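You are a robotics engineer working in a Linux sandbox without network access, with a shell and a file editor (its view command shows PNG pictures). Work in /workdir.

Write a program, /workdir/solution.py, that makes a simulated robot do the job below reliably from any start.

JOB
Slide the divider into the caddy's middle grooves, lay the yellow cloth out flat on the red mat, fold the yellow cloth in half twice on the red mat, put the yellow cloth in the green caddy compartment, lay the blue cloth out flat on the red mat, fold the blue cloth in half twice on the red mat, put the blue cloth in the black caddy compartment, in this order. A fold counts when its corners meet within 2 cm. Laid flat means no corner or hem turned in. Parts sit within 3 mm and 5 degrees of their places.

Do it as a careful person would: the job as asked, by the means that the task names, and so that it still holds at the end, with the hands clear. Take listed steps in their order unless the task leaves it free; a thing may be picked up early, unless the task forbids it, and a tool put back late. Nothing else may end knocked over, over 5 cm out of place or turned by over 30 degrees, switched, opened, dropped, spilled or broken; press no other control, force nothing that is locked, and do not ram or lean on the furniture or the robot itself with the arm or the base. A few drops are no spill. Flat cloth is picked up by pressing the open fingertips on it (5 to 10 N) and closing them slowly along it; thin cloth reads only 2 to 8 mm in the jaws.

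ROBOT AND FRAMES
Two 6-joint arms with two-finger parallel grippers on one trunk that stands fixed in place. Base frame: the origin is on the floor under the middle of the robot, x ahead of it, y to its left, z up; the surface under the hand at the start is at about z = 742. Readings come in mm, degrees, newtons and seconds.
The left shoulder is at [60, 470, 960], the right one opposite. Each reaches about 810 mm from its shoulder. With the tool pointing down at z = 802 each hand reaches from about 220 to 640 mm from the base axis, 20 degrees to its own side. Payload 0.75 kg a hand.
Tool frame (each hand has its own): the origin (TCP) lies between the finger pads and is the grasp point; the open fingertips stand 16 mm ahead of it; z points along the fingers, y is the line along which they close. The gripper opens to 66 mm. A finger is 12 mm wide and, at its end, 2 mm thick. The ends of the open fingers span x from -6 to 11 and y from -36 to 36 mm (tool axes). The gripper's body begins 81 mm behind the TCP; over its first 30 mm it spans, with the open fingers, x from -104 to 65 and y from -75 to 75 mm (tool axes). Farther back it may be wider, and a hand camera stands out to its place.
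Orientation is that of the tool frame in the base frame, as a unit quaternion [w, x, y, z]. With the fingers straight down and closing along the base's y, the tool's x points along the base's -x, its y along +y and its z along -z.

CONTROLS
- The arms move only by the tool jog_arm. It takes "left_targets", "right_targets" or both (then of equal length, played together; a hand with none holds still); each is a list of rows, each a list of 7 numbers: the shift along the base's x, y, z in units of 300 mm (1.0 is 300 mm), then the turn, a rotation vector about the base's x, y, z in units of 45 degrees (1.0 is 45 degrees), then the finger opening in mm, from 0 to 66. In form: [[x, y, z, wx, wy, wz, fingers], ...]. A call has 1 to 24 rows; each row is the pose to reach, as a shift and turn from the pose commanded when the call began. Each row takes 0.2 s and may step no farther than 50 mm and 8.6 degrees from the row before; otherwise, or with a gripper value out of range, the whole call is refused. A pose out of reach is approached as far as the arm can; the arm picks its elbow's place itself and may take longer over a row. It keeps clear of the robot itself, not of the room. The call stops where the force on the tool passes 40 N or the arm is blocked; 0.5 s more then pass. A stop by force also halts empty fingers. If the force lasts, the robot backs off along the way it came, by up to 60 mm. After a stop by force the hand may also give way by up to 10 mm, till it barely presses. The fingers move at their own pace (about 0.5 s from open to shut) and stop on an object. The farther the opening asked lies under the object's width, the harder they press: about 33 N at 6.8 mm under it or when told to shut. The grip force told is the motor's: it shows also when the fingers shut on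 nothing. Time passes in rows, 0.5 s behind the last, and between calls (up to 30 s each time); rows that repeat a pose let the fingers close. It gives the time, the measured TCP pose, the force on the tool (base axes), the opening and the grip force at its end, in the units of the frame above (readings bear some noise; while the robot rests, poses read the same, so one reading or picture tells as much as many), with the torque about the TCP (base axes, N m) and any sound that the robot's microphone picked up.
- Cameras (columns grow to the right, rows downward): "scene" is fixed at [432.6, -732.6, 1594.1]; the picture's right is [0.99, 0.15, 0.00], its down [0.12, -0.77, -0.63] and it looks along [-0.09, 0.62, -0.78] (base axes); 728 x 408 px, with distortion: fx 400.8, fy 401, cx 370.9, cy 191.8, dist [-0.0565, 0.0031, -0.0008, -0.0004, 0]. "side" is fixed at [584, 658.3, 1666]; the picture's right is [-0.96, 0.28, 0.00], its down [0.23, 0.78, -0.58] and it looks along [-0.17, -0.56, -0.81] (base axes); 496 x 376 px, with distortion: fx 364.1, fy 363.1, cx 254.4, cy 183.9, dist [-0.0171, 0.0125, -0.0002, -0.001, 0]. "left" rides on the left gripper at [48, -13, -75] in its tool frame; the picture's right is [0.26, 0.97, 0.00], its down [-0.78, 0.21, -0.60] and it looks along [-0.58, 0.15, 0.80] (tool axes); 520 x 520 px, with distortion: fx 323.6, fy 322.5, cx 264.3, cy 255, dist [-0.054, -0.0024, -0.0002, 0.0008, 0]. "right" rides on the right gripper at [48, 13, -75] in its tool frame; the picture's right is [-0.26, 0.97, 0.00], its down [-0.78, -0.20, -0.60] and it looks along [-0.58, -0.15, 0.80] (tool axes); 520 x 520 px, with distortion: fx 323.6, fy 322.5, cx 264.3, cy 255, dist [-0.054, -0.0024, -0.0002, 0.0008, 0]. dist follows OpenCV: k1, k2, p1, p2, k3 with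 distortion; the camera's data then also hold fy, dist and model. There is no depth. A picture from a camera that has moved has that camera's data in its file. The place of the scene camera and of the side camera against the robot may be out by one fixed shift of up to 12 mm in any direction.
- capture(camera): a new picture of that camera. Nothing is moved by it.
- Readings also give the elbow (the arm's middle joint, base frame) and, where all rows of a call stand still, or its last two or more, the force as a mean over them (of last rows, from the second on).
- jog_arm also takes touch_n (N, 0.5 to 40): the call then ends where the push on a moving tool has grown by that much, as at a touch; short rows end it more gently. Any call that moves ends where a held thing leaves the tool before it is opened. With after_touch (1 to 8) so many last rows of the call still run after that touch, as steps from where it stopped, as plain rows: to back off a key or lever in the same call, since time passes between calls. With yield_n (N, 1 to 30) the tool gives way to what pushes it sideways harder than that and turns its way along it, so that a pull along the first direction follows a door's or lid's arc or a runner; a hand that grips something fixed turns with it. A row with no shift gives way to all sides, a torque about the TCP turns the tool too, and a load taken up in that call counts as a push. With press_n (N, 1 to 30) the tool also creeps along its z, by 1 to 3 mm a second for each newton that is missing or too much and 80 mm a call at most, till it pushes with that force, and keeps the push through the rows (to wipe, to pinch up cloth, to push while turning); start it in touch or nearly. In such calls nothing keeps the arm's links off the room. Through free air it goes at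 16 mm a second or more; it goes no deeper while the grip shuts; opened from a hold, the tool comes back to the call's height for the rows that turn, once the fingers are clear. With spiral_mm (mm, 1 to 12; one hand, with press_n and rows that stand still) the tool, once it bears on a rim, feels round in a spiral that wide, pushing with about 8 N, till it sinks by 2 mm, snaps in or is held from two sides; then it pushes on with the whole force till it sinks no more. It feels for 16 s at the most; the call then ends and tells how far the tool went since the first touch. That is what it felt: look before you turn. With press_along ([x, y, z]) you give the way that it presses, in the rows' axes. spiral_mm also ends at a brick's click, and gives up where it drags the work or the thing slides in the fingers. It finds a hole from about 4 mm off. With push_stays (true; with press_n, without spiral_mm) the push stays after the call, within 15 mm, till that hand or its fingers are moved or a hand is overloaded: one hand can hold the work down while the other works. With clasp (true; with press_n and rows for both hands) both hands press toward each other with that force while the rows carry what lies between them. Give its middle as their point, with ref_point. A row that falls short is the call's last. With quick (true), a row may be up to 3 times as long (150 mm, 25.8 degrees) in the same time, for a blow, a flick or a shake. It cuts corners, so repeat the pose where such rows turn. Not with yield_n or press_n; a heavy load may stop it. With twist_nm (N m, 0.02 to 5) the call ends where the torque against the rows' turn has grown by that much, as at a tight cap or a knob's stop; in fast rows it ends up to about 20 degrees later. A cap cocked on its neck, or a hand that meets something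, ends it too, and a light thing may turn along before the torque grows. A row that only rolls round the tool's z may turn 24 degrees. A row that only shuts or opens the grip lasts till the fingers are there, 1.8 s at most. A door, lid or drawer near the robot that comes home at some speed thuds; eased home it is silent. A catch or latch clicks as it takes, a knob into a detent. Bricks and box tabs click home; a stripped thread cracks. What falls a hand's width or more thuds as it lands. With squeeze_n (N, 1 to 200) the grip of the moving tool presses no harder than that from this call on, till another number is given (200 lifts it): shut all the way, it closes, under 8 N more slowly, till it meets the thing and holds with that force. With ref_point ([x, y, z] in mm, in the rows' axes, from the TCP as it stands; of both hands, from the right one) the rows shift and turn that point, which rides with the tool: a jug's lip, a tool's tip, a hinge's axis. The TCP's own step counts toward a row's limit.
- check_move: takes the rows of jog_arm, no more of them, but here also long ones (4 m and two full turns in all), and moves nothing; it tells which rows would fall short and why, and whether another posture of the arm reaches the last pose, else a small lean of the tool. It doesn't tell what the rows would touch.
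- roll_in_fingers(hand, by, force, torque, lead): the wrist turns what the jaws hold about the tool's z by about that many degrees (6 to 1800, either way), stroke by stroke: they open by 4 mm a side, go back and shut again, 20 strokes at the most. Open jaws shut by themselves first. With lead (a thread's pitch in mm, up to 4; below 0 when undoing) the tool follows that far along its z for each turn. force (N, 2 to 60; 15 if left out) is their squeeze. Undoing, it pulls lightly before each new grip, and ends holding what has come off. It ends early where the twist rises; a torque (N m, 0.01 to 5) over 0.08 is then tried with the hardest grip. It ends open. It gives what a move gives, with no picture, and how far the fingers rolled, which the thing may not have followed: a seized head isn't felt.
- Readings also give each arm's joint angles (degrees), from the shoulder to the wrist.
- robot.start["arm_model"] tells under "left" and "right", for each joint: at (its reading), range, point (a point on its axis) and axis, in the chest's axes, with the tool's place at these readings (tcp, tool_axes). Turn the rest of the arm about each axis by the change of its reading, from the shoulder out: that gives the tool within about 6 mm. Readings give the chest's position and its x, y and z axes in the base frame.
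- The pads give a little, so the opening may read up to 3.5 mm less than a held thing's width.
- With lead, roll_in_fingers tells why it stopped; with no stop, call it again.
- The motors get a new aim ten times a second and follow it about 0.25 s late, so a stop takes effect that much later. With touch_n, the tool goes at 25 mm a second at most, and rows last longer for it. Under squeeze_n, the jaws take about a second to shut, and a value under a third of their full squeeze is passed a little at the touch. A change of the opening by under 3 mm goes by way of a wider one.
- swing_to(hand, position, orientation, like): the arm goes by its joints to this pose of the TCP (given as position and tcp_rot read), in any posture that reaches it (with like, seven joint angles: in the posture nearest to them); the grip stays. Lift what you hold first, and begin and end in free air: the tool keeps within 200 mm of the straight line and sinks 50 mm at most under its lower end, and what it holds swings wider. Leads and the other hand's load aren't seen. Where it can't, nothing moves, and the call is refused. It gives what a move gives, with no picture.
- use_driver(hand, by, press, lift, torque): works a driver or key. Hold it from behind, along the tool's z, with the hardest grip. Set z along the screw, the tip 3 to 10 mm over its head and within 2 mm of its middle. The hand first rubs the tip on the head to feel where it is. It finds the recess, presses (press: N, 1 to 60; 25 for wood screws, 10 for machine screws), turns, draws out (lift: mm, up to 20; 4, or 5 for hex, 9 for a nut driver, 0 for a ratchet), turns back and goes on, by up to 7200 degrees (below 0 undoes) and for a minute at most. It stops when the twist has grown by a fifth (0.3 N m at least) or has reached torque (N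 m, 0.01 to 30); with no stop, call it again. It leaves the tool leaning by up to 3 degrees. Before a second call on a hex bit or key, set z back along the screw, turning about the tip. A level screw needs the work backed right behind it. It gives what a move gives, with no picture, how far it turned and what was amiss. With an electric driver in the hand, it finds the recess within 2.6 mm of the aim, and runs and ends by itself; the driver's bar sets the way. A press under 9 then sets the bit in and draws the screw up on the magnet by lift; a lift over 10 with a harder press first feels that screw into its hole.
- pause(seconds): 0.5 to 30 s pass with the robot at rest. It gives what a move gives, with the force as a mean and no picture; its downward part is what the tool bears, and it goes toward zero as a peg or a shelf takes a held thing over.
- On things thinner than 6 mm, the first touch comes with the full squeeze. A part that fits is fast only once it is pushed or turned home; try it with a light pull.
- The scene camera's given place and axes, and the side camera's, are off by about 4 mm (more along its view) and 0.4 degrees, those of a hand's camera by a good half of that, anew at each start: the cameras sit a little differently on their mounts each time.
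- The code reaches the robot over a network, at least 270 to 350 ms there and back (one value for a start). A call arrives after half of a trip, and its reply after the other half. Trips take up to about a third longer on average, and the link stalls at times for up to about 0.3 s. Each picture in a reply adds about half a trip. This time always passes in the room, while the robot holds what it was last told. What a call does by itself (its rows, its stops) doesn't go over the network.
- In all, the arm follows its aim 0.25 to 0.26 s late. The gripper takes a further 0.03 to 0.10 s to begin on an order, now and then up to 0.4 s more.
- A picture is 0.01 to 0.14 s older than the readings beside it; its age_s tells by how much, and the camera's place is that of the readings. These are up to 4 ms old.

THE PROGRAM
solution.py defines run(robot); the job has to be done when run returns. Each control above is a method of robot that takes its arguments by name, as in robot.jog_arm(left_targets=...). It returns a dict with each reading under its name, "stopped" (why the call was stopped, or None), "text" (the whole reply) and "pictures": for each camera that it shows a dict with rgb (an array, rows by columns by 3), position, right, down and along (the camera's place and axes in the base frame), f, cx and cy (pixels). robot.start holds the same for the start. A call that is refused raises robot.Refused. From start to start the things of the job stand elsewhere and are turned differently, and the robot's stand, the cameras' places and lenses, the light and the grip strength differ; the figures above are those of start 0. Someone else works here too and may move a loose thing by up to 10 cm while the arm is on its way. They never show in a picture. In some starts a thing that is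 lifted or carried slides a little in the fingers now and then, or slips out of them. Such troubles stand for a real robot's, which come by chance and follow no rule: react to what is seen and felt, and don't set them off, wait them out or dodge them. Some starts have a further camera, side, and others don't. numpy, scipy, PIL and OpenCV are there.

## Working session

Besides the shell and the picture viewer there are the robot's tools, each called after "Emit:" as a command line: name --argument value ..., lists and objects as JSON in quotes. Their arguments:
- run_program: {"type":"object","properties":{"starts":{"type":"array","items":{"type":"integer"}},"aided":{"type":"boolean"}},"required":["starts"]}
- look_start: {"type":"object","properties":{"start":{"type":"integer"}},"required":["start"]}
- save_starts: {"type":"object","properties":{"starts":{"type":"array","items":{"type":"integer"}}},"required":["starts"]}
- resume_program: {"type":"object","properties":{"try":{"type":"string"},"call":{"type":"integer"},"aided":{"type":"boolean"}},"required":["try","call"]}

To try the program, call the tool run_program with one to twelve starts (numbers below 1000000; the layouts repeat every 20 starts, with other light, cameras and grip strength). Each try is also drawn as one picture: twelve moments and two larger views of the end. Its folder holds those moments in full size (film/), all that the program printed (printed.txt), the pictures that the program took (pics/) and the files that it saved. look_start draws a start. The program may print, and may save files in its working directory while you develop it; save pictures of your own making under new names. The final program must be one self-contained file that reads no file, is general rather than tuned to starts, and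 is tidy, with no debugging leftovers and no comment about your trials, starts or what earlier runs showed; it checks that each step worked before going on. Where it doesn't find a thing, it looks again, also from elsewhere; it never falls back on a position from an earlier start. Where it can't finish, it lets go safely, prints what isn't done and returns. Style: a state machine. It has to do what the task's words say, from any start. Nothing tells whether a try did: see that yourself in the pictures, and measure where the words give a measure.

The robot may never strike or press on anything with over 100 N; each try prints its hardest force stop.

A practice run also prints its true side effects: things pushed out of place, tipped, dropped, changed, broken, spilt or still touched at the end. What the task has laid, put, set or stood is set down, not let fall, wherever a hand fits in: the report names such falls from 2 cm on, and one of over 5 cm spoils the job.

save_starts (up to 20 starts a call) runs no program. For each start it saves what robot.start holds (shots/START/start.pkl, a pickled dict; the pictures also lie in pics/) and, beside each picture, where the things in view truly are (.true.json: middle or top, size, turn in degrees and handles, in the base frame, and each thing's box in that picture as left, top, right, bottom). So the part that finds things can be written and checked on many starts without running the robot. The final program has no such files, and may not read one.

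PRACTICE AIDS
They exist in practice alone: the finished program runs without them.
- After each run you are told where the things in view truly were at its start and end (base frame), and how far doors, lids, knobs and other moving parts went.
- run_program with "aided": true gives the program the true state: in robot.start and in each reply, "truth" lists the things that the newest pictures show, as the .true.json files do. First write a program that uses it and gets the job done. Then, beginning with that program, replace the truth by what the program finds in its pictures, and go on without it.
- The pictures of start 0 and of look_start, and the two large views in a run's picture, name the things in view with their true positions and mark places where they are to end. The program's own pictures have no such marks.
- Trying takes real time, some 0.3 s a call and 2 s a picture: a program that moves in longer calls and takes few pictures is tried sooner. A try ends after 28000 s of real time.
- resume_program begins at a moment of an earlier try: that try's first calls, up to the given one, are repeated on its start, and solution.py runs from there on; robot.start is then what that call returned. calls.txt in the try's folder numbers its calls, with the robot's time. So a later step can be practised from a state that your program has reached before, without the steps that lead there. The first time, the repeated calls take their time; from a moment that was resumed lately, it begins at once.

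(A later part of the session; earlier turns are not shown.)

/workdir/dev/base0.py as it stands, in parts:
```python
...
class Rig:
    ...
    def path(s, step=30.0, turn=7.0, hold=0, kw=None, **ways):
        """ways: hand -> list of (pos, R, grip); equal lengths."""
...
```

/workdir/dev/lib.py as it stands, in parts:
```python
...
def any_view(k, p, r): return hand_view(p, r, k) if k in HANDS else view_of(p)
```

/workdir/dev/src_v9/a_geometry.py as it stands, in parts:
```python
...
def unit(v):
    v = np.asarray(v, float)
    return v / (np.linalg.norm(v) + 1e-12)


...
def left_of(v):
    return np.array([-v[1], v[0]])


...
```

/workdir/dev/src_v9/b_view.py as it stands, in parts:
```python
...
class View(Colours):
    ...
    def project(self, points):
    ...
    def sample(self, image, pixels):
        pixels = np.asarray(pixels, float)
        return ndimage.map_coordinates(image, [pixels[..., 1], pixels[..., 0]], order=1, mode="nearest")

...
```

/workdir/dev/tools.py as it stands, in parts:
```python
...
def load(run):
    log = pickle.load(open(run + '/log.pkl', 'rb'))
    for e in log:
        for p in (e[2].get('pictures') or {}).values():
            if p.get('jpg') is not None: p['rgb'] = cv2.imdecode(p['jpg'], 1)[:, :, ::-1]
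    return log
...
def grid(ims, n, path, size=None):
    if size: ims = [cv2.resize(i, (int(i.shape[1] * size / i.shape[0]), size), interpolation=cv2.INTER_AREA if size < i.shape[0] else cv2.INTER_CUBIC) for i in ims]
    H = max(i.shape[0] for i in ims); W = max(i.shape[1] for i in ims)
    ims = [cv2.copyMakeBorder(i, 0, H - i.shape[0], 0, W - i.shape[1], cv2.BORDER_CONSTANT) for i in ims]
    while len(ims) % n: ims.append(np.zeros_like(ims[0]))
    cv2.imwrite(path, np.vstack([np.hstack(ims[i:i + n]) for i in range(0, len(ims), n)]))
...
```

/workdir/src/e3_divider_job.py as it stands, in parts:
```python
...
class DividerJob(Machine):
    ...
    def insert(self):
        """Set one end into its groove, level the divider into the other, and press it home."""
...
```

```bash
cd /workdir; cat src/e3_divider_job.py; cat dev/lib.py dev/tools.py dev/t21.py dev/t24.py
```

```text
# ---------------------------------------------------------------- the work on the divider

def see_caddy(rig, mat, near=None, attempt=0):
    """Look over the caddy's side of the table. Gives the caddy, or None, and the pictures."""
    middle = (near.origin if near else mat.world([0, -400])) + 50 * min(attempt, 1) * toward(120 * attempt)
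    views = []
    for offset, z, yaw, lean in (((-65, 95), 1080, 0, -18), ((0, -15), 1060, 90, -15)):
        rig.untangle("right")
        rig.move({"right": Pose(at(middle + offset, z), yaw, lean * toward(yaw))})
        views.append(rig.look("right", mat))
    return Caddy.find(views, near), views


class DividerJob(Machine):
    FIRST = "find"
    LIMITS = dict(find=8, grasp=6, carry=8, insert=6, reseat=5, check=6)
    SEAT = Divider.TOP - Divider.HEIGHT
    DEPTH = 17.0
    NUDGES = ((0, 0), (-2.5, 0), (-1, 2.5), (-1, -2.5), (-5, 0), (3, 0))

    def __init__(self, rig, mat):
        self.rig, self.mat, self.arm = rig, mat, rig.arms["right"]
        self.caddy = self.divider = self.green_side = None
        self.off_middle, self.depth, self.pitch = 0.0, self.DEPTH, 0.0

    def survey(self, rough):
        """Place the divider from two views across it. Gives the views."""
        yaw = 45 + wrap(rough.yaw + 45, 180)
        views = []
        for tilt in (14, 38):
            self.rig.move({"right": self.arm.aiming(at(rough.origin, rough.TOP), yaw, tilt, 260)})
            views.append(self.rig.look("right", self.mat))
        level = Divider.search(views[:1]).fitted(views[:1], share=0.3)
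        self.divider = level and level.fitted(views, level=False, share=0.75)
        return views

    def is_in_place(self):
        divider, caddy = self.divider, self.caddy
        return (length(divider.origin - caddy.origin) < 5 and abs(divider.rise) < 5
                and abs(wrap(divider.yaw - caddy.yaw - 90, 180)) < 2.5 and abs(divider.slope) < 2.5)

    def holding(self, gap, height, tilt):
        """The pose that has the divider's lower end so far from its groove's back and above the seat."""
        yaw = 90 + wrap(self.caddy.yaw, 180)
        along = toward(yaw)
        nudge = np.dot(self.NUDGES[max(self.visits["insert"] - 1, 0)], [along, left_of(along)])
        corner = at(self.caddy.origin + nudge - along * (Caddy.HALF[1] - Caddy.WALL - gap), self.SEAT + height)
        lever = at(along * (Divider.HALF[0] + self.off_middle), Divider.HEIGHT - self.depth)
        return Pose(corner + turn(tilt * at(-left_of(along), 0)) @ lever, yaw, (self.pitch + tilt) * along, 0)

    def shut(self):
        """Gives whether the fingers, told to shut, hold the divider."""
        self.rig.jog({"right": [self.rig.read("right").but(grip=0)] * 3}, squeeze_n=40)
        return self.rig.holds("right") and 2 < self.rig.opening("right") < 9

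    def still_held(self):
        return self.rig.holds("right") and self.rig.opening("right") > 2 or self.shut()

    def look_at_grip(self):
        """Note how far the divider has slid in the fingers. Gives the view."""
        view = self.rig.look("right")
        depth = Divider.in_fingers(view, self.rig.pose("right"))
        if depth is not None and depth < self.depth - 4:
            self.depth = depth
        return view

    def lift(self, height):
        """Go straight up, making up for the arm's lag as it turns from sinking to rising."""
        now = self.rig.pose("right")
        lag = 7 * toward(self.arm.radial(now.position))
        return self.rig.move({"right": [now.but(by=at(lag, 12)), now.but(by=at(lag, height + 8))]}, step=16)

    def open_and_rise(self):
        now = self.rig.pose("right")
        self.rig.move({"right": [now.but(grip=36)] * 2})
        self.lift(70)

    def settle(self, pose, step):
        """Go to a pose, and again until the arm's lag across the divider is made up. Gives whether it went well."""
        for _ in range(4):
            if self.rig.move({"right": pose}, step=step) or not self.still_held():
                return False
            if abs((self.rig.pose("right").tip - pose.tip) @ pose.matrix[:, 1]) < 1.4:
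                break
        return True

    def press_down(self):
        self.rig.jog({"right": [self.rig.read("right")] * 10}, press_n=7, press_along=[0, 0, -1])

    def is_down(self):
        self.look_at_grip()
        return self.rig.pose("right").position[2] + self.depth < Divider.TOP + 8

    # -- states

    def find(self):
        self.rig.move({"right": self.rig.pose("right").but(grip=OPEN)})
        caddy, views = see_caddy(self.rig, self.mat, self.caddy, self.visits["find"] - 1)
        rough = Divider.search(views + [self.rig.look("scene")])
        if caddy is None:
            return "find"
        self.caddy, self.green_side = caddy, max((1, -1), key=lambda side: caddy.greenness(views, side))
        self.survey(rough)
        if self.divider is None or self.divider.rise < -15:
            return "find"
        return "done" if self.is_in_place() else "grasp"

    def grasp(self):
        rig, divider = self.rig, self.divider
        yaw = 45 + wrap(divider.yaw - 45, 180)
        slope = divider.slope * (toward(yaw) @ divider.axes[0]) * (abs(divider.slope) > 2)
        top = divider.TOP + divider.rise * (abs(divider.rise) > 2.5)
        pose = Pose(at(divider.origin, top), yaw, slope * toward(yaw), 36)
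        pose = pose.but(by=self.DEPTH * pose.matrix[:, 2])
        if rig.move({"right": pose.but(by=95 * UP, grip=OPEN)}):
            return "find"
        again = divider.fitted([rig.look("right")])
        if again is None or length(again.origin - divider.origin) > 7:
            return "find"
        if any(rig.move({"right": pose.but(by=height * UP)}, step=25) for height in (42, 14, 5, 0)) or not self.shut():
            self.open_and_rise()
            return "find"
        now = rig.pose("right")
        self.off_middle = (now.position - pose.position)[:2] @ toward(yaw)
        self.depth = self.DEPTH + pose.position[2] - now.position[2]
        self.pitch = (now.lean - pose.lean) @ toward(yaw)
        return "carry"

    def carry(self):
        """Take the divider over the caddy, and look there where the caddy now stands."""
        rig = self.rig
        self.lift(62)
        if not self.still_held():
            return "find"
        rig.move({"right": self.holding(-80, 72, 0)}, step=30)
        if not self.still_held():
            return "find"
        view, now = self.look_at_grip(), rig.pose("right")
        view.blank_out(now.position + np.array([(x, y, z) for x in (-100, 50) for y in (-5, 5)
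                                                for z in (-self.DEPTH, 55 - self.depth)]) @ now.matrix.T)
        again = self.caddy.fitted([view])
        if again is None or length(again.origin - self.caddy.origin) > 5:
            self.caddy = see_caddy(rig, self.mat, self.caddy)[0] or self.caddy
        rig.move({"right": [self.holding(12, 84, 3), self.holding(9, 66, 7)]}, step=30)
        return "insert" if self.still_held() else "find"

    def insert(self):
        """Set one end into its groove, level the divider into the other, and press it home."""
        rig = self.rig
        self.look_at_grip()
        for gap, height in ((6, 56), (4.5, 48)):
            rig.move({"right": self.holding(gap, height, 7)}, step=12)
        if (self.settle(self.holding(4.5, 42, 7), 12) and not rig.move({"right": self.holding(4, 27, 7)}, step=6)
                and not rig.move({"right": self.holding(-1.5, 27, 4.5)}, step=4) and self.settle(self.holding(-2.5, 26, 4.5), 4)
                and not rig.move({"right": [self.holding(-2.5, 23, 2), self.holding(-1, 8, 0)]}, step=4)):
            self.press_down()
        if not self.still_held():
            return "find"
        if not self.is_down():
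            return "reseat"
        self.open_and_rise()
        return "check"

    def reseat(self):
        """Stand the divider on the mat, which levels it, and take a full grip of it again."""
        rig = self.rig
        self.lift(50)
        now = rig.pose("right")
        pose = Pose(at(self.mat.world([-70, -90]), MAT_Z + Divider.HEIGHT - self.DEPTH), now.yaw, grip=0)
        rig.move({"right": [pose.but(by=(now.position - pose.position) * UP), pose.but(by=45 * UP)]}, step=30)
        rig.move({"right": pose.but(by=(self.DEPTH - self.depth) * UP)}, step=10)
        if not self.still_held():
            return "find"
        self.press_down()
        before = rig.pose("right")
        pose = pose.but(position=at(before.position, pose.position[2]), grip=12)
        rig.move({"right": [before.but(grip=12), pose]}, step=6)
        rig.move({"right": pose})
        if not self.shut():
            return "find"
        now = rig.pose("right")
        self.off_middle += (now.position - before.position)[:2] @ toward(now.yaw)
        self.depth, self.pitch = MAT_Z + Divider.HEIGHT - now.position[2], now.lean @ toward(now.yaw)
        return "carry"

    def check(self):
        views = self.survey(Divider([*self.caddy.origin, self.caddy.yaw + 90, 0, 0]))
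        self.caddy = self.caddy.fitted(views) or self.caddy
        return "done" if self.divider and self.is_in_place() else "find"
import glob
for _f in sorted(glob.glob('/workdir/src/*.py')):
    exec(compile(open(_f).read(), _f, 'exec'))
from tools import *
def qmat(q): return Rotation.from_quat([q[1], q[2], q[3], q[0]]).as_matrix()
def truth_of(i):
    d = {}
    for f in glob.glob(f'/workdir/shots/{i % 20}/pics/*.true.json'):
        for t in json.load(open(f))['things']: d[t['name']] = t
    return d
np.set_printoptions(suppress=True, precision=2, linewidth=170)
def view_of(p): return View(p, p.get('cast'))
def fix_casts(run):
    first = {}; out = caps(run)
    for k, p, r in out: p['cast'] = first.setdefault(k, p.get('cast'))
    return out
def draw_chart(ch, views, scale=0.6, marks=()):
    local = np.stack(np.meshgrid(*map(np.arange, ch.LOW, ch.HIGH), indexing="ij"), axis=-1)
    pts = np.concatenate([ch.mat.world(local), np.full((*local.shape[:2], 1), 743.5)], axis=-1)
    acc = np.zeros((*pts.shape[:2], 3)); W = np.zeros(pts.shape[:2]) + 1e-12
    for v in views:
        px = v.project(pts.reshape(-1, 3)).astype(np.float32).reshape(*pts.shape[:2], 2)
        im = cv2.remap(v.rgb, px, None, cv2.INTER_CUBIC); c = v.colours_at(pts)
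        good = (c.is_mat() | c.is_table() | c.is_blue() | (c.blue < -0.5) & (c.bright > 35) | (c.bright > 90))
        w = (v.sharpness_at(pts) * (0.02 * (c.bright > 0) + cv2.GaussianBlur(morph(good, cv2.MORPH_CLOSE, 4).astype(np.float32), (0, 0), 2))) ** 4
        acc += w[..., None] * im; W += w
    im = np.clip(acc / W[..., None] * 1.15, 0, 255).astype(np.uint8)[::-1, ::-1, ::-1].copy()
    def P(xy):
        c = ch.HIGH - 1 - ch.mat.local(xy); return (int(c[1]), int(c[0]))
    if ch.area > 500:
        o, free = ch.outline()
        for p, f in zip(o[::4], free[::4]): cv2.circle(im, P(p), 1, (0, 255, 0) if f else (255, 0, 255), -1)
        for c in ch.corners():
            cv2.circle(im, P(c.tip), 6, (255, 255, 255), 1); cv2.putText(im, '%.0f/%.1f' % (c.angle, c.doubt), P(c.tip - 12 * c.inward), 0, 0.55, (255, 255, 255), 2)
    for m in marks: cv2.drawMarker(im, P(m), (255, 255, 0), 0, 14, 2)
    return cv2.resize(im, None, fx=scale, fy=scale, interpolation=cv2.INTER_AREA)
def mat_of(run):
    return Frame(**{k: v for k, v in pickle.load(open(sorted(glob.glob(run + '/cp_*.pkl'))[0], 'rb'))['mat'].items() if k != 'axes'})
def hand_view(p, r, hand):
    v = view_of(p); rd = r['reading']; raw = View(dict(p, **p['raw']))
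    R = v.axes.T @ raw.axes; pos = v.position + R @ (np.array(rd[hand + '_position']) - raw.position); M = R @ qmat(rd[hand + '_tcp_rot'])
    for part in FINGER_PARTS + [0, rd[hand + '_opening'] / 2 - 1, 0]:
        for side in (1, -1): v.blank_out(pos + part * [1, side, 1] @ M.T)
    return v
def any_view(k, p, r): return hand_view(p, r, k) if k in HANDS else view_of(p)
import pickle, json, glob, os, sys
import numpy as np, cv2
def load(run):
    log = pickle.load(open(run + '/log.pkl', 'rb'))
    for e in log:
        for p in (e[2].get('pictures') or {}).values():
            if p.get('jpg') is not None: p['rgb'] = cv2.imdecode(p['jpg'], 1)[:, :, ::-1]
    return log
def lastrun(k=-1):
    return sorted(glob.glob('/workdir/runs/*'))[k]
def proj(p, P):
    R = np.array([p['right'], p['down'], p['along']])
    Q = (np.atleast_2d(P) - p['position']) @ R.T
    x = Q[:, :2] / Q[:, 2:]
    r2 = (x ** 2).sum(1, keepdims=True)
    d = p['dist']
    x = x * (1 + d[0] * r2 + d[1] * r2 ** 2)
    out = x * [p['f'], p['fy']] + [p['cx'], p['cy']]
    out[(Q[:, 2] < 5) | (r2[:, 0] > 2.5)] = np.nan
    return out
def rect(c, size, yaw, z, n=30):
    a = np.radians(yaw); u = np.array([np.cos(a), np.sin(a)]) * size[0] / 2; v = np.array([-np.sin(a), np.cos(a)]) * size[1] / 2
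    cs = [np.array(c[:2]) + s * u + t * v for s, t in [(1, 1), (1, -1), (-1, -1), (-1, 1), (1, 1)]]
    pts = np.vstack([np.linspace(cs[i], cs[i + 1], n) for i in range(4)])
    return np.c_[pts, np.full(len(pts), z)]
def poly(im, uv, col=(0, 255, 0)):
    for a, b in zip(uv[:-1], uv[1:]):
        if np.isfinite(a).all() and np.isfinite(b).all():
            cv2.line(im, tuple((a * 16).astype(int)), tuple((b * 16).astype(int)), col, 1, cv2.LINE_AA, 4)
def grid(ims, n, path, size=None):
    if size: ims = [cv2.resize(i, (int(i.shape[1] * size / i.shape[0]), size), interpolation=cv2.INTER_AREA if size < i.shape[0] else cv2.INTER_CUBIC) for i in ims]
    H = max(i.shape[0] for i in ims); W = max(i.shape[1] for i in ims)
    ims = [cv2.copyMakeBorder(i, 0, H - i.shape[0], 0, W - i.shape[1], cv2.BORDER_CONSTANT) for i in ims]
    while len(ims) % n: ims.append(np.zeros_like(ims[0]))
    cv2.imwrite(path, np.vstack([np.hstack(ims[i:i + n]) for i in range(0, len(ims), n)]))
def ortho(p, x0, x1, y0, y1, z=742, s=1.0):
    """top view: up = +x, left = +y"""
    xs = np.arange(x1, x0, -1 / s); ys = np.arange(y1, y0, -1 / s)
    X, Y = np.meshgrid(xs, ys, indexing='ij')
    uv = proj(p, np.c_[X.ravel(), Y.ravel(), np.full(X.size, z)]).astype(np.float32)
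    uv = np.nan_to_num(uv, nan=-10).reshape(*X.shape, 2)
    return cv2.remap(p['rgb'][:, :, ::-1].copy(), uv[..., 0], uv[..., 1], cv2.INTER_CUBIC)
def caps(run):
    return [(kw, rep['pictures'][kw], rep) for n, kw, rep in load(run) if n == 'cap']
def sheet(run, n=4, size=390, sel=None, path='/workdir/pics/o.png', sq=True):
    ims = []
    for i, (c, p, rep) in enumerate(caps(run)):
        if sel is not None and i not in sel: continue
        im = p['rgb'][:, :, ::-1].copy()
        if sq and im.shape[1] > im.shape[0]:
            u = proj(p, [[430, 30, 850]])[0, 0]; h = im.shape[0]
            a = int(np.clip(u - h / 2, 0, im.shape[1] - h)); im = im[:, a:a + h].copy()
        cv2.putText(im, '%d %s' % (i, c), (5, 22), 0, 0.7, (0, 255, 0), 2)
        ims.append(im)
    grid(ims, n, path, size)
if __name__ == '__main__':
    run = sys.argv[1] if len(sys.argv) > 1 and sys.argv[1] != '-' else lastrun()
    sheet(run, int(sys.argv[2]) if len(sys.argv) > 2 else 4, int(sys.argv[3]) if len(sys.argv) > 3 else 390, eval(sys.argv[4]) if len(sys.argv) > 4 else None)
import sys; sys.path.insert(0,'/workdir/dev')
from lib import *
import re
# zoomed raw close-ups: RUN starts tagRegex ncols size [half px]
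ims=[]; H=int(sys.argv[6]) if len(sys.argv)>6 else 70
for k in eval(sys.argv[2]):
    run='/workdir/runs/%s_start%d'%(sys.argv[1],k) if isinstance(k,int) else '/workdir/runs/%s_start%s'%tuple(k.split('/'))
    for c,p,r in caps(run):
        m=re.search(r'closeup \w+ (\S+) (\S+) (\S+)',r['tag'])
        if m and re.search(sys.argv[3],r['tag']):
            P=np.array(m.groups(),float); u,v=proj(p,[P])[0]; d=np.linalg.norm(P-p['position']); h=int(H*165/d)
            im=cv2.resize(cv2.getRectSubPix(p['rgb'][:,:,::-1].copy(),(2*h,2*h),(float(u),float(v+0.3*h))),(420,420),interpolation=cv2.INTER_CUBIC); im=(255*(im/255.)**0.7).astype(np.uint8)
            cv2.line(im,(10,410),(10+int(20*p['f']/d*210/h),410),(255,255,255),2); cv2.putText(im,'%s %s'%(k,r['tag'].split()[0]),(5,20),0,0.7,(0,255,0),2); ims.append(im)
grid(ims,int(sys.argv[4]),'/workdir/pics/o.png',int(sys.argv[5]))
import sys; sys.path.insert(0,'/workdir/dev')
from lib import *
import re
# world-fixed ortho views of the packet: "run/start:state,state" ... 
ims=[]
for a in sys.argv[3:]:
    r,sts=a.split('@'); run='/workdir/runs/%s_start%s'%tuple(r.split('/')); C=caps(run); mid=None
    for st in sts.split(','):
        top=[e for e in C if re.search(st+' .*see',e[2]['tag'])]
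        if mid is None: mid=Chart(mat_of(run),'yellow' if top[0][2]['tag'][0]=='y' else 'blue',[any_view(*e) for e in top]).middle
        for e in top:
            if e[0]!='right': continue
            v=any_view(*e); g=np.stack(np.meshgrid(np.arange(110,-110,-0.5),np.arange(110,-110,-0.5),indexing='ij'),-1)+mid
            px=v.project(np.c_[g.reshape(-1,2),np.full(g.size//2,747)]).astype(np.float32).reshape(*g.shape[:2],2)
            im=cv2.remap(v.rgb[:,:,::-1].copy(),px,None,cv2.INTER_CUBIC)
            for k in range(20,440,40): cv2.line(im,(0,k),(12,k),(255,255,255),1); cv2.line(im,(428,k),(440,k),(255,255,255),1)
            cv2.putText(im,r+' '+st,(15,20),0,0.6,(0,255,0),2); ims.append(im)
grid(ims,int(sys.argv[1]),'/workdir/pics/o.png',int(sys.argv[2]))
```

```bash
cd /workdir/dev; cat > hem1.py <<'E'
import sys; sys.path.insert(0,'/workdir/dev')
from lib import *
D=pickle.load(open('/tmp/hems030.pkl','rb'))
ims=[]
for d in D:
    if not d['name'].endswith('1'): continue
    tips=d['tips']; a=unit(tips[2]-tips[1]); b=left_of(a)
    for e in d['es'][:2]:
        v=any_view(*e)
        g=np.stack(np.meshgrid(np.arange(165,-15,-0.5),np.arange(100,-15,-0.5),indexing='ij'),-1)@[a,b]+tips[1]
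        px=v.project(np.c_[g.reshape(-1,2),np.full(g.size//2,747)]).astype(np.float32).reshape(*g.shape[:2],2)
        im=cv2.remap(v.rgb[:,:,::-1].copy(),px,None,cv2.INTER_CUBIC)
        cv2.putText(im,d['name'],(5,20),0,0.6,(0,255,0),2); ims.append(im)
grid(ims,8,'/workdir/pics/o.png',360)
E
rm -f ../pics/o.png; python3 hem1.py
```

```text
[ WARN:0@1.693] global loadsave.cpp:1063 imwrite_ Unsupported depth image for selected encoder is fallbacked to CV_8U.
```

View /workdir/pics/o.png

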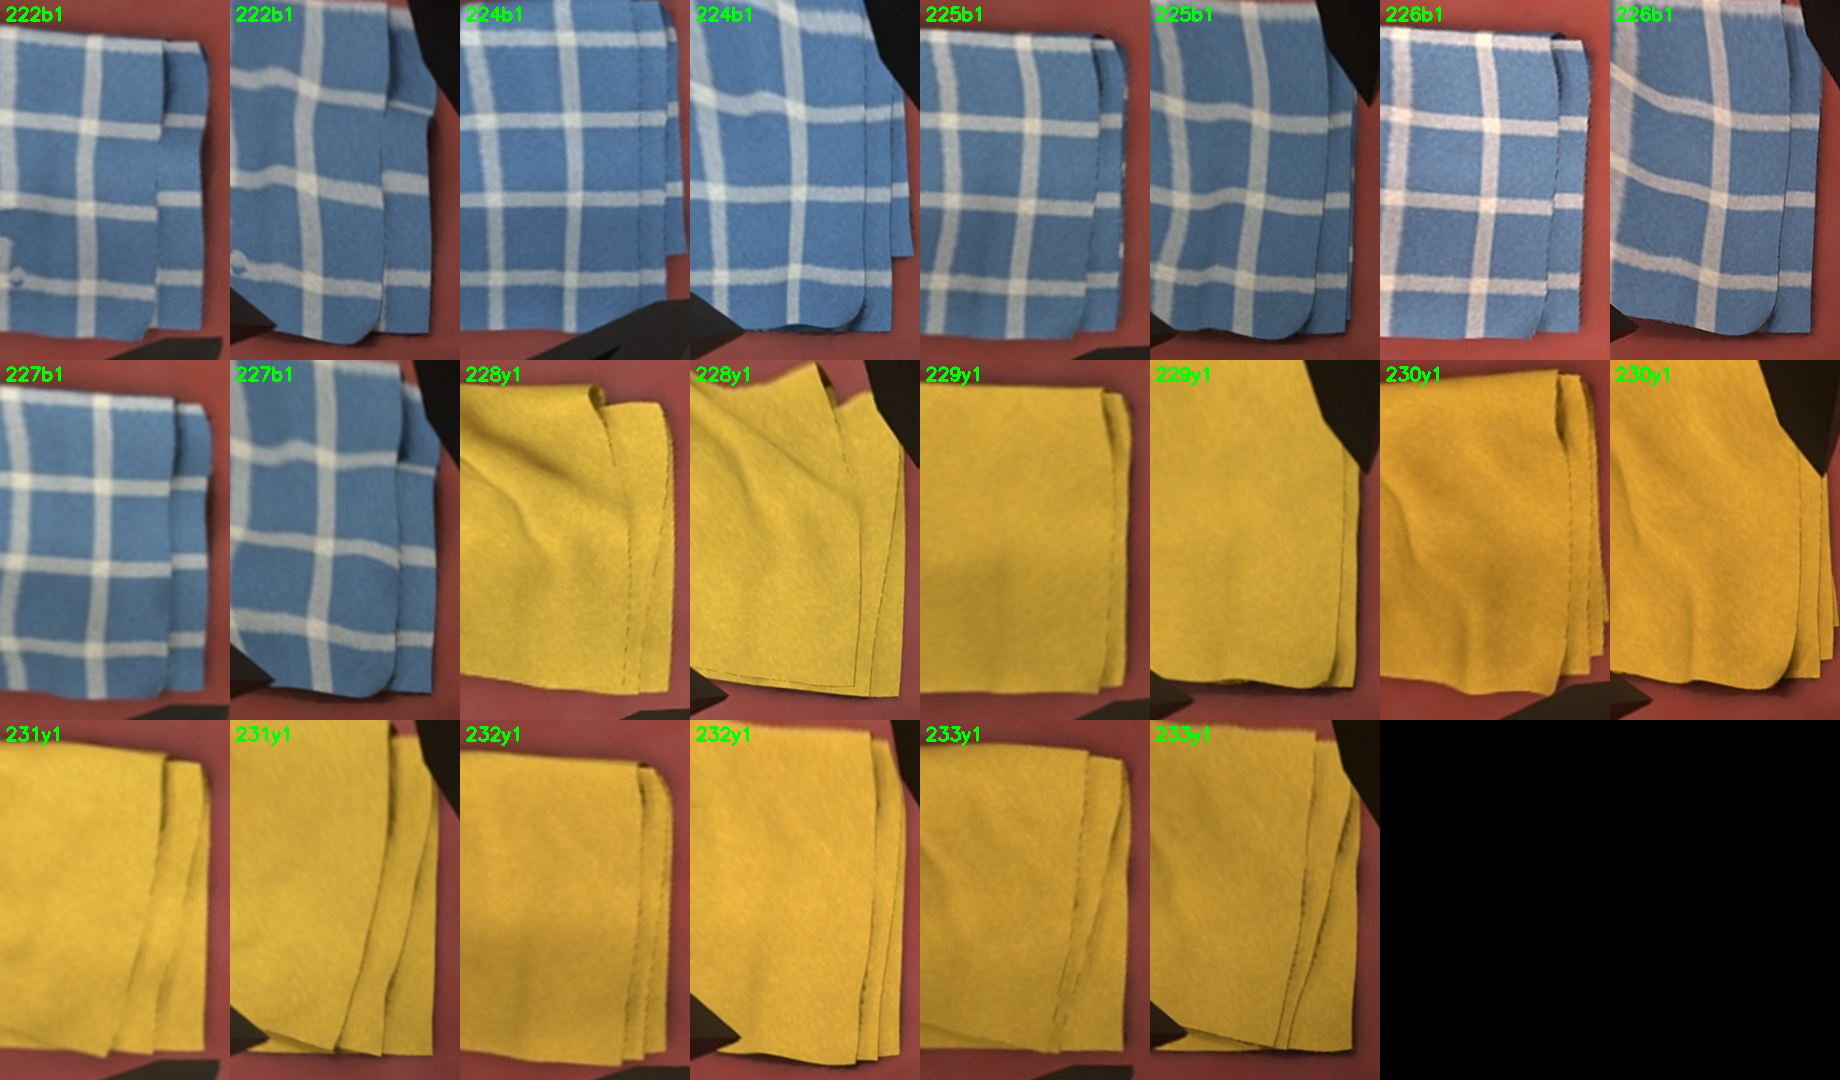

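```bash
cd /workdir/dev; cat > hem2.py <<'E'
import sys; sys.path.insert(0,'/workdir/dev')
from lib import *
import time
def top_hem(view, tip, along, inward, z):
    runs, depths = np.arange(8, 70, 1.0), np.arange(-12, 64, 0.5)
    spots = tip + runs[:, None, None] * along + depths[:, None] * inward
    pixels = view.project(np.c_[spots.reshape(-1, 2), np.full(spots.size // 2, z)]).reshape(spots.shape)
    light = np.log(view.sample(view.rgb.max(axis=2), pixels) + 5)
    light = ndimage.uniform_filter1d(light, 3, axis=0)
    dark = np.minimum(np.roll(light, 3, axis=1), np.roll(light, -3, axis=1)) - light
    dark = ndimage.maximum_filter1d(np.clip(dark, -0.08, 0.08), 3, axis=1)
    dark -= np.median(dark)
    slopes = np.arange(-0.36, 0.37, 0.015)
    scores = np.array([ndimage.map_coordinates(dark, [np.broadcast_to(np.arange(len(runs))[:, None], dark.shape), np.arange(len(depths)) + 2 * slope * (runs[:, None]-20)], order=1).mean(axis=0) for slope in slopes])
    best = scores.max(axis=0)
    peaks = np.nonzero((best > TH) & (best == ndimage.maximum_filter1d(best, 9)))[0]
    return [(depths[k] - 20*slopes[scores[:, k].argmax()], slopes[scores[:, k].argmax()], best[k]) for k in peaks]
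TH=0.015
D=pickle.load(open('/tmp/hems030.pkl','rb'))
ims=[]
for d in D:
    tips=d['tips']; a=unit(tips[2]-tips[1]); b=left_of(a)
    for e in d['es'][1:2]:
        v=any_view(*e)
        g=np.stack(np.meshgrid(np.arange(90,-15,-0.35),np.arange(90,-15,-0.35),indexing='ij'),-1)@[a,b]+tips[1]
        px=v.project(np.c_[g.reshape(-1,2),np.full(g.size//2,747)]).astype(np.float32).reshape(*g.shape[:2],2)
        im=np.clip(cv2.remap(v.rgb[:,:,::-1].copy(),px,None,cv2.INTER_CUBIC),0,255).astype(np.uint8)
        P=lambda u,w:(int((90-w)/.35),int((90-u)/.35))
        t=time.time(); A=top_hem(v,tips[1],a,b,747); B=top_hem(v,tips[1],b,a,747)
        for o,s,sc in A: cv2.line(im,P(70,o+70*s),P(78,o+78*s),(0,0,255) if sc>0.03 else (255,255,255),1)
        for o,s,sc in B: cv2.line(im,P(o+70*s,70),P(o+78*s,78),(0,0,255) if sc>0.03 else (255,255,255),1)
        print(d['name'],[(round(o),round(sc*1000)) for o,s,sc in A],[(round(o),round(sc*1000)) for o,s,sc in B],round(time.time()-t,2))
        cv2.putText(im,d['name'],(5,20),0,0.6,(0,255,0),2); ims.append(im)
grid(ims,6,'/workdir/pics/o.png',300)
E
rm -f ../pics/o.png; python3 hem2.py
```

```text
222b1 [(-2, 84), (-1, 84), (0, 84), (8, 18), (25, 62), (43, 20), (51, 29)] [(-12, 30), (-4, 28), (11, 17)] 0.05
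222b2 [(-2, 84), (-1, 84), (6, 53), (36, 31), (48, 28)] [(-3, 86), (-1, 34), (8, 35), (8, 26), (19, 20), (26, 20), (31, 17)] 0.05
224b1 [(-11, 42), (-2, 82), (6, 28), (13, 77), (45, 28), (54, 36)] [(0, 83), (8, 17), (21, 16), (39, 16)] 0.06
225b1 [(0, 85), (6, 27), (20, 84), (49, 36), (61, 31)] [(-14, 27), (-3, 27), (10, 17), (17, 20), (55, 15)] 0.05
225b2 [(-10, 67), (-1, 84), (16, 39), (59, 21)] [(-3, 75), (7, 36), (10, 38), (23, 38), (32, 18), (38, 18), (32, 20), (51, 16)] 0.05
225b3 [(-6, 75), (-1, 82), (13, 44), (21, 22), (44, 33), (61, 23), (66, 18)] [(-4, 87), (9, 42), (22, 19), (35, 27), (43, 19)] 0.05
226b1 [(-1, 84), (0, 84), (1, 22), (11, 16), (19, 80), (34, 15), (38, 16), (48, 46), (60, 38)] [(-10, 28), (-2, 47), (10, 17), (17, 24), (23, 15), (61, 22)] 0.05
226b2 [(-3, 83), (-2, 83), (-2, 83), (7, 20), (15, 70), (43, 44), (55, 39)] [(-1, 84), (-1, 84), (0, 84), (21, 30), (31, 21), (37, 18), (60, 31)] 0.05
226b3 [(-8, 61), (-2, 61), (1, 37), (43, 35), (56, 22)] [(0, 71), (6, 43), (18, 51), (32, 23), (40, 19), (39, 35), (48, 22)] 0.05
227b1 [(-1, 87), (18, 80), (50, 21), (59, 16)] [(-9, 36), (-1, 22), (11, 17)] 0.05
227b2 [(-3, 86), (-2, 86), (20, 67), (49, 20)] [(0, 83), (15, 18), (21, 19), (31, 17), (60, 15)] 0.06
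227b3 [(-2, 85), (4, 79), (12, 29), (26, 51), (56, 21)] [(1, 87), (1, 87), (2, 87), (11, 34), (23, 21), (46, 17)] 0.05
228y1 [(-6, 74), (11, 72), (17, 82)] [(-5, 81), (-5, 81), (0, 59)] 0.05
229y1 [(-4, 84), (-3, 84), (8, 81)] [(-1, 74), (9, 19)] 0.05
229y2 [(-4, 33), (8, 42), (19, 17), (24, 23), (30, 23), (61, 41)] [(-2, 83)] 0.06
230y1 [(-12, 73), (-5, 84), (10, 64), (61, 19)] [(-3, 44), (6, 26)] 0.05
230y2 [(-12, 22), (-5, 30)] [(-3, 68), (25, 77)] 0.05
231y1 [(-2, 84), (-2, 84), (28, 64), (46, 82)] [(-4, 83)] 0.05
232y1 [(-5, 83), (-5, 83), (7, 81), (17, 82)] [(-11, 55), (-6, 16)] 0.05
232y2 [(-4, 83), (10, 77), (17, 82)] [(-7, 77), (2, 16)] 0.07
232y3 [(-5, 82), (3, 82), (8, 79)] [(-4, 83)] 0.07
233y1 [(-2, 84), (33, 84), (38, 84)] [(-2, 84), (-1, 84)] 0.05
233y2 [(-1, 83), (34, 83), (34, 78)] [(-2, 84), (-1, 84), (7, 52)] 0.05
233y3 [(-1, 84), (10, 17), (22, 25), (31, 72)] [(-2, 84), (-2, 84), (-1, 84), (11, 55)] 0.05
```

View /workdir/pics/o.png

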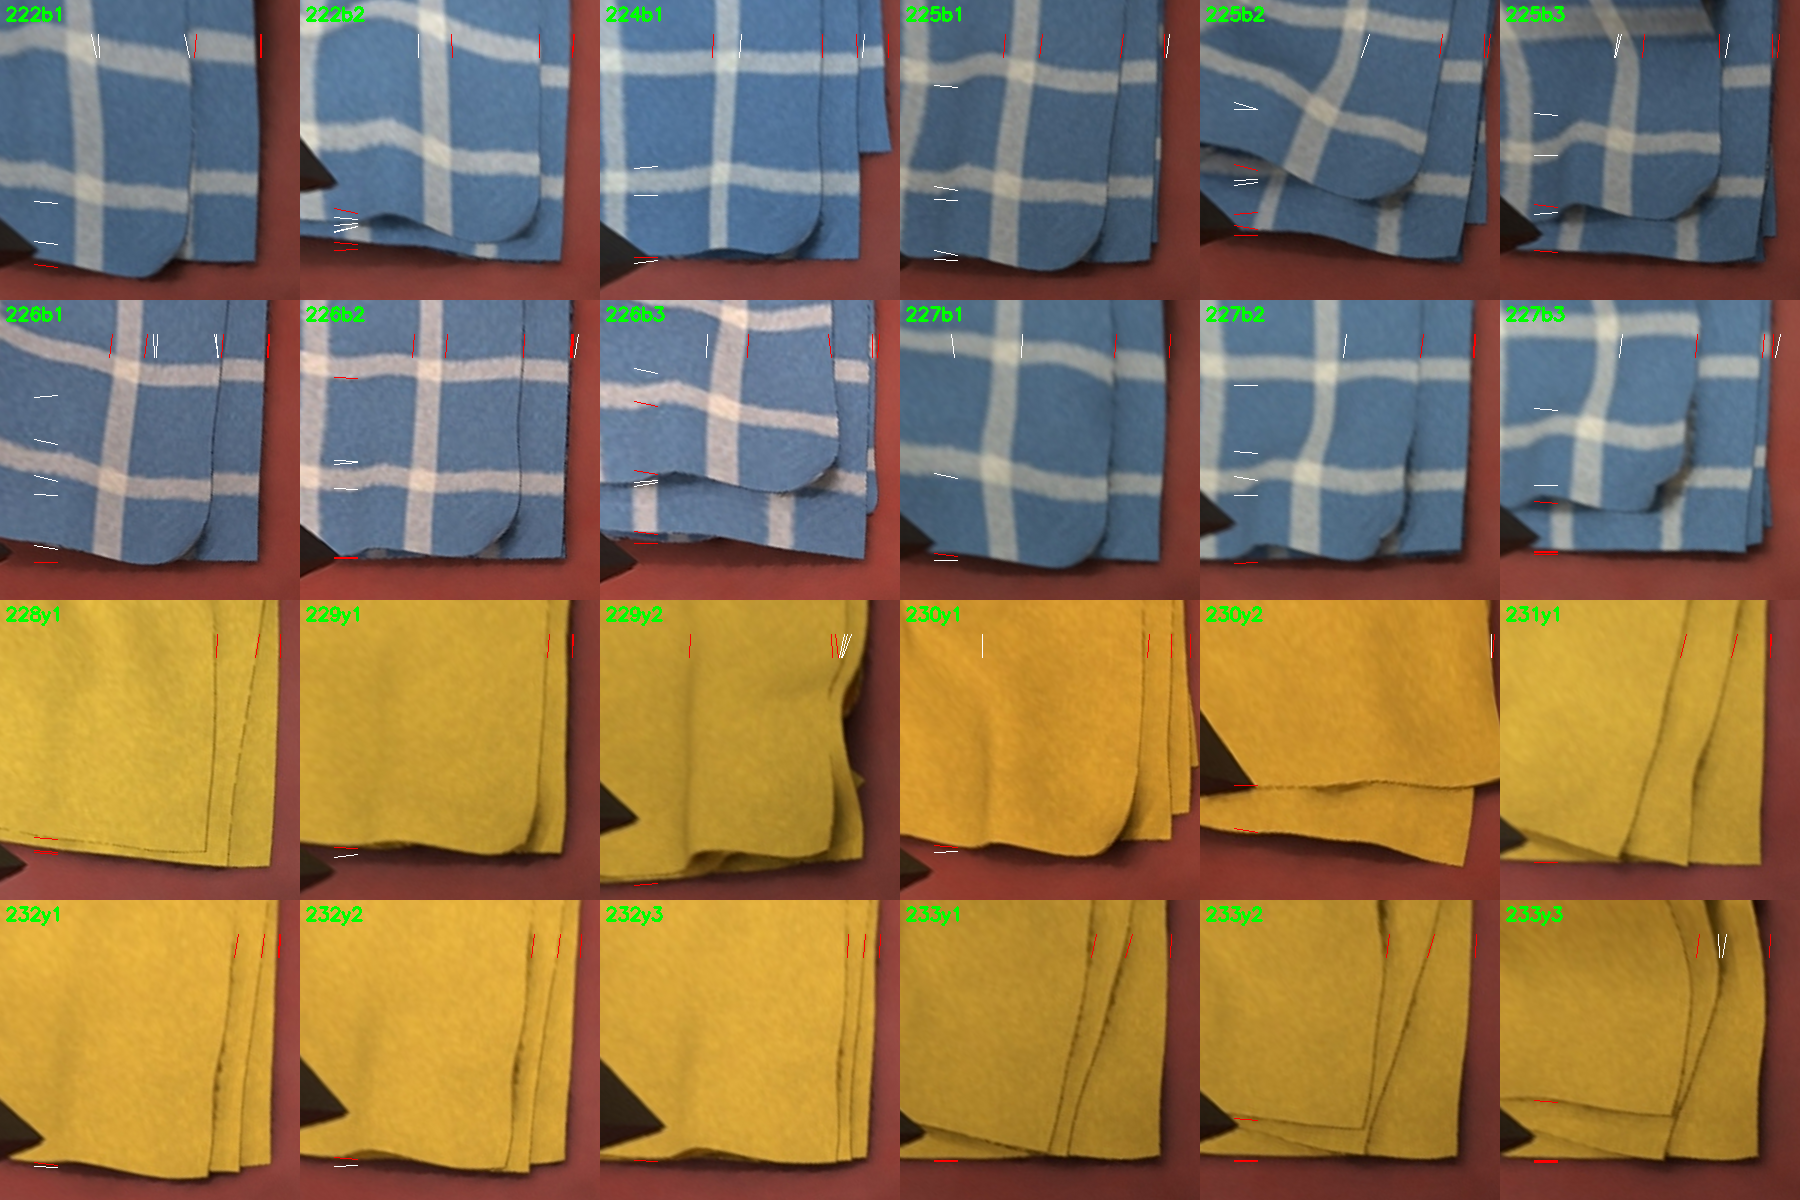

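```bash
cd /workdir/dev; cat > hem3.py <<'E'
import sys; sys.path.insert(0,'/workdir/dev')
from lib import *
import time
def hems(view, tip, along, inward, z, first):
    runs, depths = np.arange(first + 50, first, -1.0), np.arange(-14, 64, 0.5)
    spots = tip + runs[:, None, None] * along + depths[:, None] * inward
    pixels = view.project(np.c_[spots.reshape(-1, 2), np.full(spots.size // 2, z)]).reshape(spots.shape)
    light = np.log(view.sample(view.rgb.max(axis=2), pixels) + 5)
    outer, inner = np.roll(light, 4, axis=1), np.roll(light, -4, axis=1)
    dark = np.clip((np.minimum(outer, inner) - light - 0.2 * np.abs(outer - inner)) / 0.1, -0.5, 1)
    dark[:, :4] = dark[:, -4:] = 0
    total = np.zeros(len(depths))
    for row in dark:
        total = ndimage.maximum_filter1d(total, 3) + row / len(runs)
    peaks = np.nonzero((total > TH) & (total == ndimage.maximum_filter1d(total, 9)))[0]
    return [(depths[k], total[k]) for k in peaks], np.median(total)
TH=0.3
D=pickle.load(open('/tmp/hems030.pkl','rb'))
for d in D:
    tips=d['tips']; a=unit(tips[2]-tips[1]); b=left_of(a)
    for e in d['es'][1:2]:
        v=any_view(*e)
        (A,ma)=hems(v,tips[1],a,b,747,16); B,mb=hems(v,tips[1],b,a,747,12+max([o for o,s in A if s>0.55]+[0]))
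        print(d['name'],round(ma*100),[(round(o),round(sc*100)) for o,sc in A],'|',round(mb*100),[(round(o),round(sc*100)) for o,sc in B])
E
python3 hem3.py
```

```text
222b1 40 [(-2, 100), (-1, 100), (0, 100), (21, 61), (28, 53)] | 11 [(-6, 93), (-6, 93)]
222b2 20 [(-3, 100), (-2, 100), (-2, 100), (6, 72), (7, 72)] | 25 [(-2, 97), (-2, 97), (-1, 97), (0, 97), (5, 88), (6, 88), (18, 56)]
224b1 41 [(-14, 58), (-14, 58), (-13, 58), (-12, 58), (-2, 92), (-2, 92), (-1, 92), (13, 97)] | 10 [(-2, 93), (-1, 93), (0, 93), (11, 46)]
225b1 47 [(0, 100), (0, 100), (10, 63), (17, 92), (18, 92), (18, 92)] | 10 [(-5, 90), (-4, 90), (-4, 90), (10, 33)]
225b2 13 [(-10, 93), (-10, 93), (-4, 100), (-4, 100), (-4, 100), (11, 56), (18, 63), (19, 63)] | 45 [(2, 88), (2, 88), (2, 88), (18, 89), (19, 89), (20, 89), (36, 47)]
225b3 26 [(-6, 93), (-3, 95), (-2, 95), (-2, 95), (-2, 95), (17, 76), (18, 76), (18, 76), (18, 76), (19, 76), (20, 76), (20, 76)] | 33 [(-2, 100), (-1, 100), (0, 100), (13, 85)]
226b1 45 [(-2, 100), (-2, 100), (-1, 100), (0, 100), (16, 99)] | 13 [(-2, 71), (-2, 71), (-2, 71)]
226b2 44 [(-4, 100), (-3, 100), (-2, 100), (14, 99), (14, 99)] | 12 [(-2, 98), (-1, 98), (0, 98)]
226b3 14 [(-6, 97), (-6, 97), (4, 62), (8, 59), (12, 61)] | 50 [(1, 71), (22, 97), (22, 97), (22, 97), (23, 97), (36, 56)]
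227b1 46 [(-2, 100), (-2, 100), (-2, 100), (-1, 100), (16, 84)] | 7 [(-4, 99), (-4, 99), (-4, 99)]
227b2 37 [(-4, 100), (-3, 100), (-2, 100), (17, 80), (18, 80), (18, 80), (18, 80)] | 11 [(-2, 100), (-2, 100), (-1, 100)]
227b3 48 [(-4, 98), (24, 62), (29, 55), (30, 55), (30, 55), (30, 55), (31, 55), (32, 55), (32, 55), (32, 55), (36, 51)] | 29 [(0, 81), (1, 81), (2, 81), (16, 91), (17, 91), (18, 91)]
228y1 27 [(8, 81), (9, 81), (17, 99), (18, 99)] | 8 [(-4, 100), (-3, 100), (-2, 100), (-2, 100)]
229y1 9 [(-5, 100), (-4, 100), (6, 89), (7, 89)] | 7 [(-1, 99), (0, 99)]
229y2 24 [(-3, 92), (-2, 92), (-2, 92), (6, 73), (7, 73), (60, 43)] | 6 [(-4, 100), (-3, 100)]
230y1 15 [(-5, 98), (8, 75), (8, 75)] | 6 [(-1, 97), (0, 97)]
230y2 5 [] | 49 [(-2, 97), (-2, 97), (-1, 97), (24, 97), (25, 97)]
231y1 65 [(-3, 95), (-2, 95), (-2, 95), (22, 96), (42, 98), (42, 98)] | 6 [(-3, 65), (-2, 65), (5, 52)]
232y1 29 [(-6, 84), (-6, 84), (-6, 84), (5, 89), (14, 92), (14, 92), (15, 92)] | 6 [(-10, 100), (-9, 100), (-8, 100), (-8, 100)]
232y2 36 [(-5, 75), (-4, 75), (-4, 75), (8, 80), (14, 94)] | 11 [(-6, 100), (-6, 100), (-6, 100), (-5, 100)]
232y3 10 [(-6, 86), (-6, 86), (-5, 86), (2, 100), (2, 100)] | 5 [(-4, 100), (-4, 100), (-3, 100)]
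233y1 46 [(-3, 69), (-2, 69), (-2, 69), (28, 97), (28, 97), (34, 92), (34, 92)] | 23 [(-2, 100), (-2, 100), (-1, 100), (0, 100)]
233y2 49 [(-2, 75), (-2, 75), (-2, 75), (28, 99), (28, 99), (32, 95), (32, 95)] | 25 [(-2, 100), (-1, 100), (0, 100), (0, 100), (10, 71)]
233y3 54 [(-2, 100), (-2, 100), (-1, 100), (24, 89), (24, 89), (28, 92)] | 46 [(-2, 97), (-2, 97), (15, 93), (30, 43)]
```

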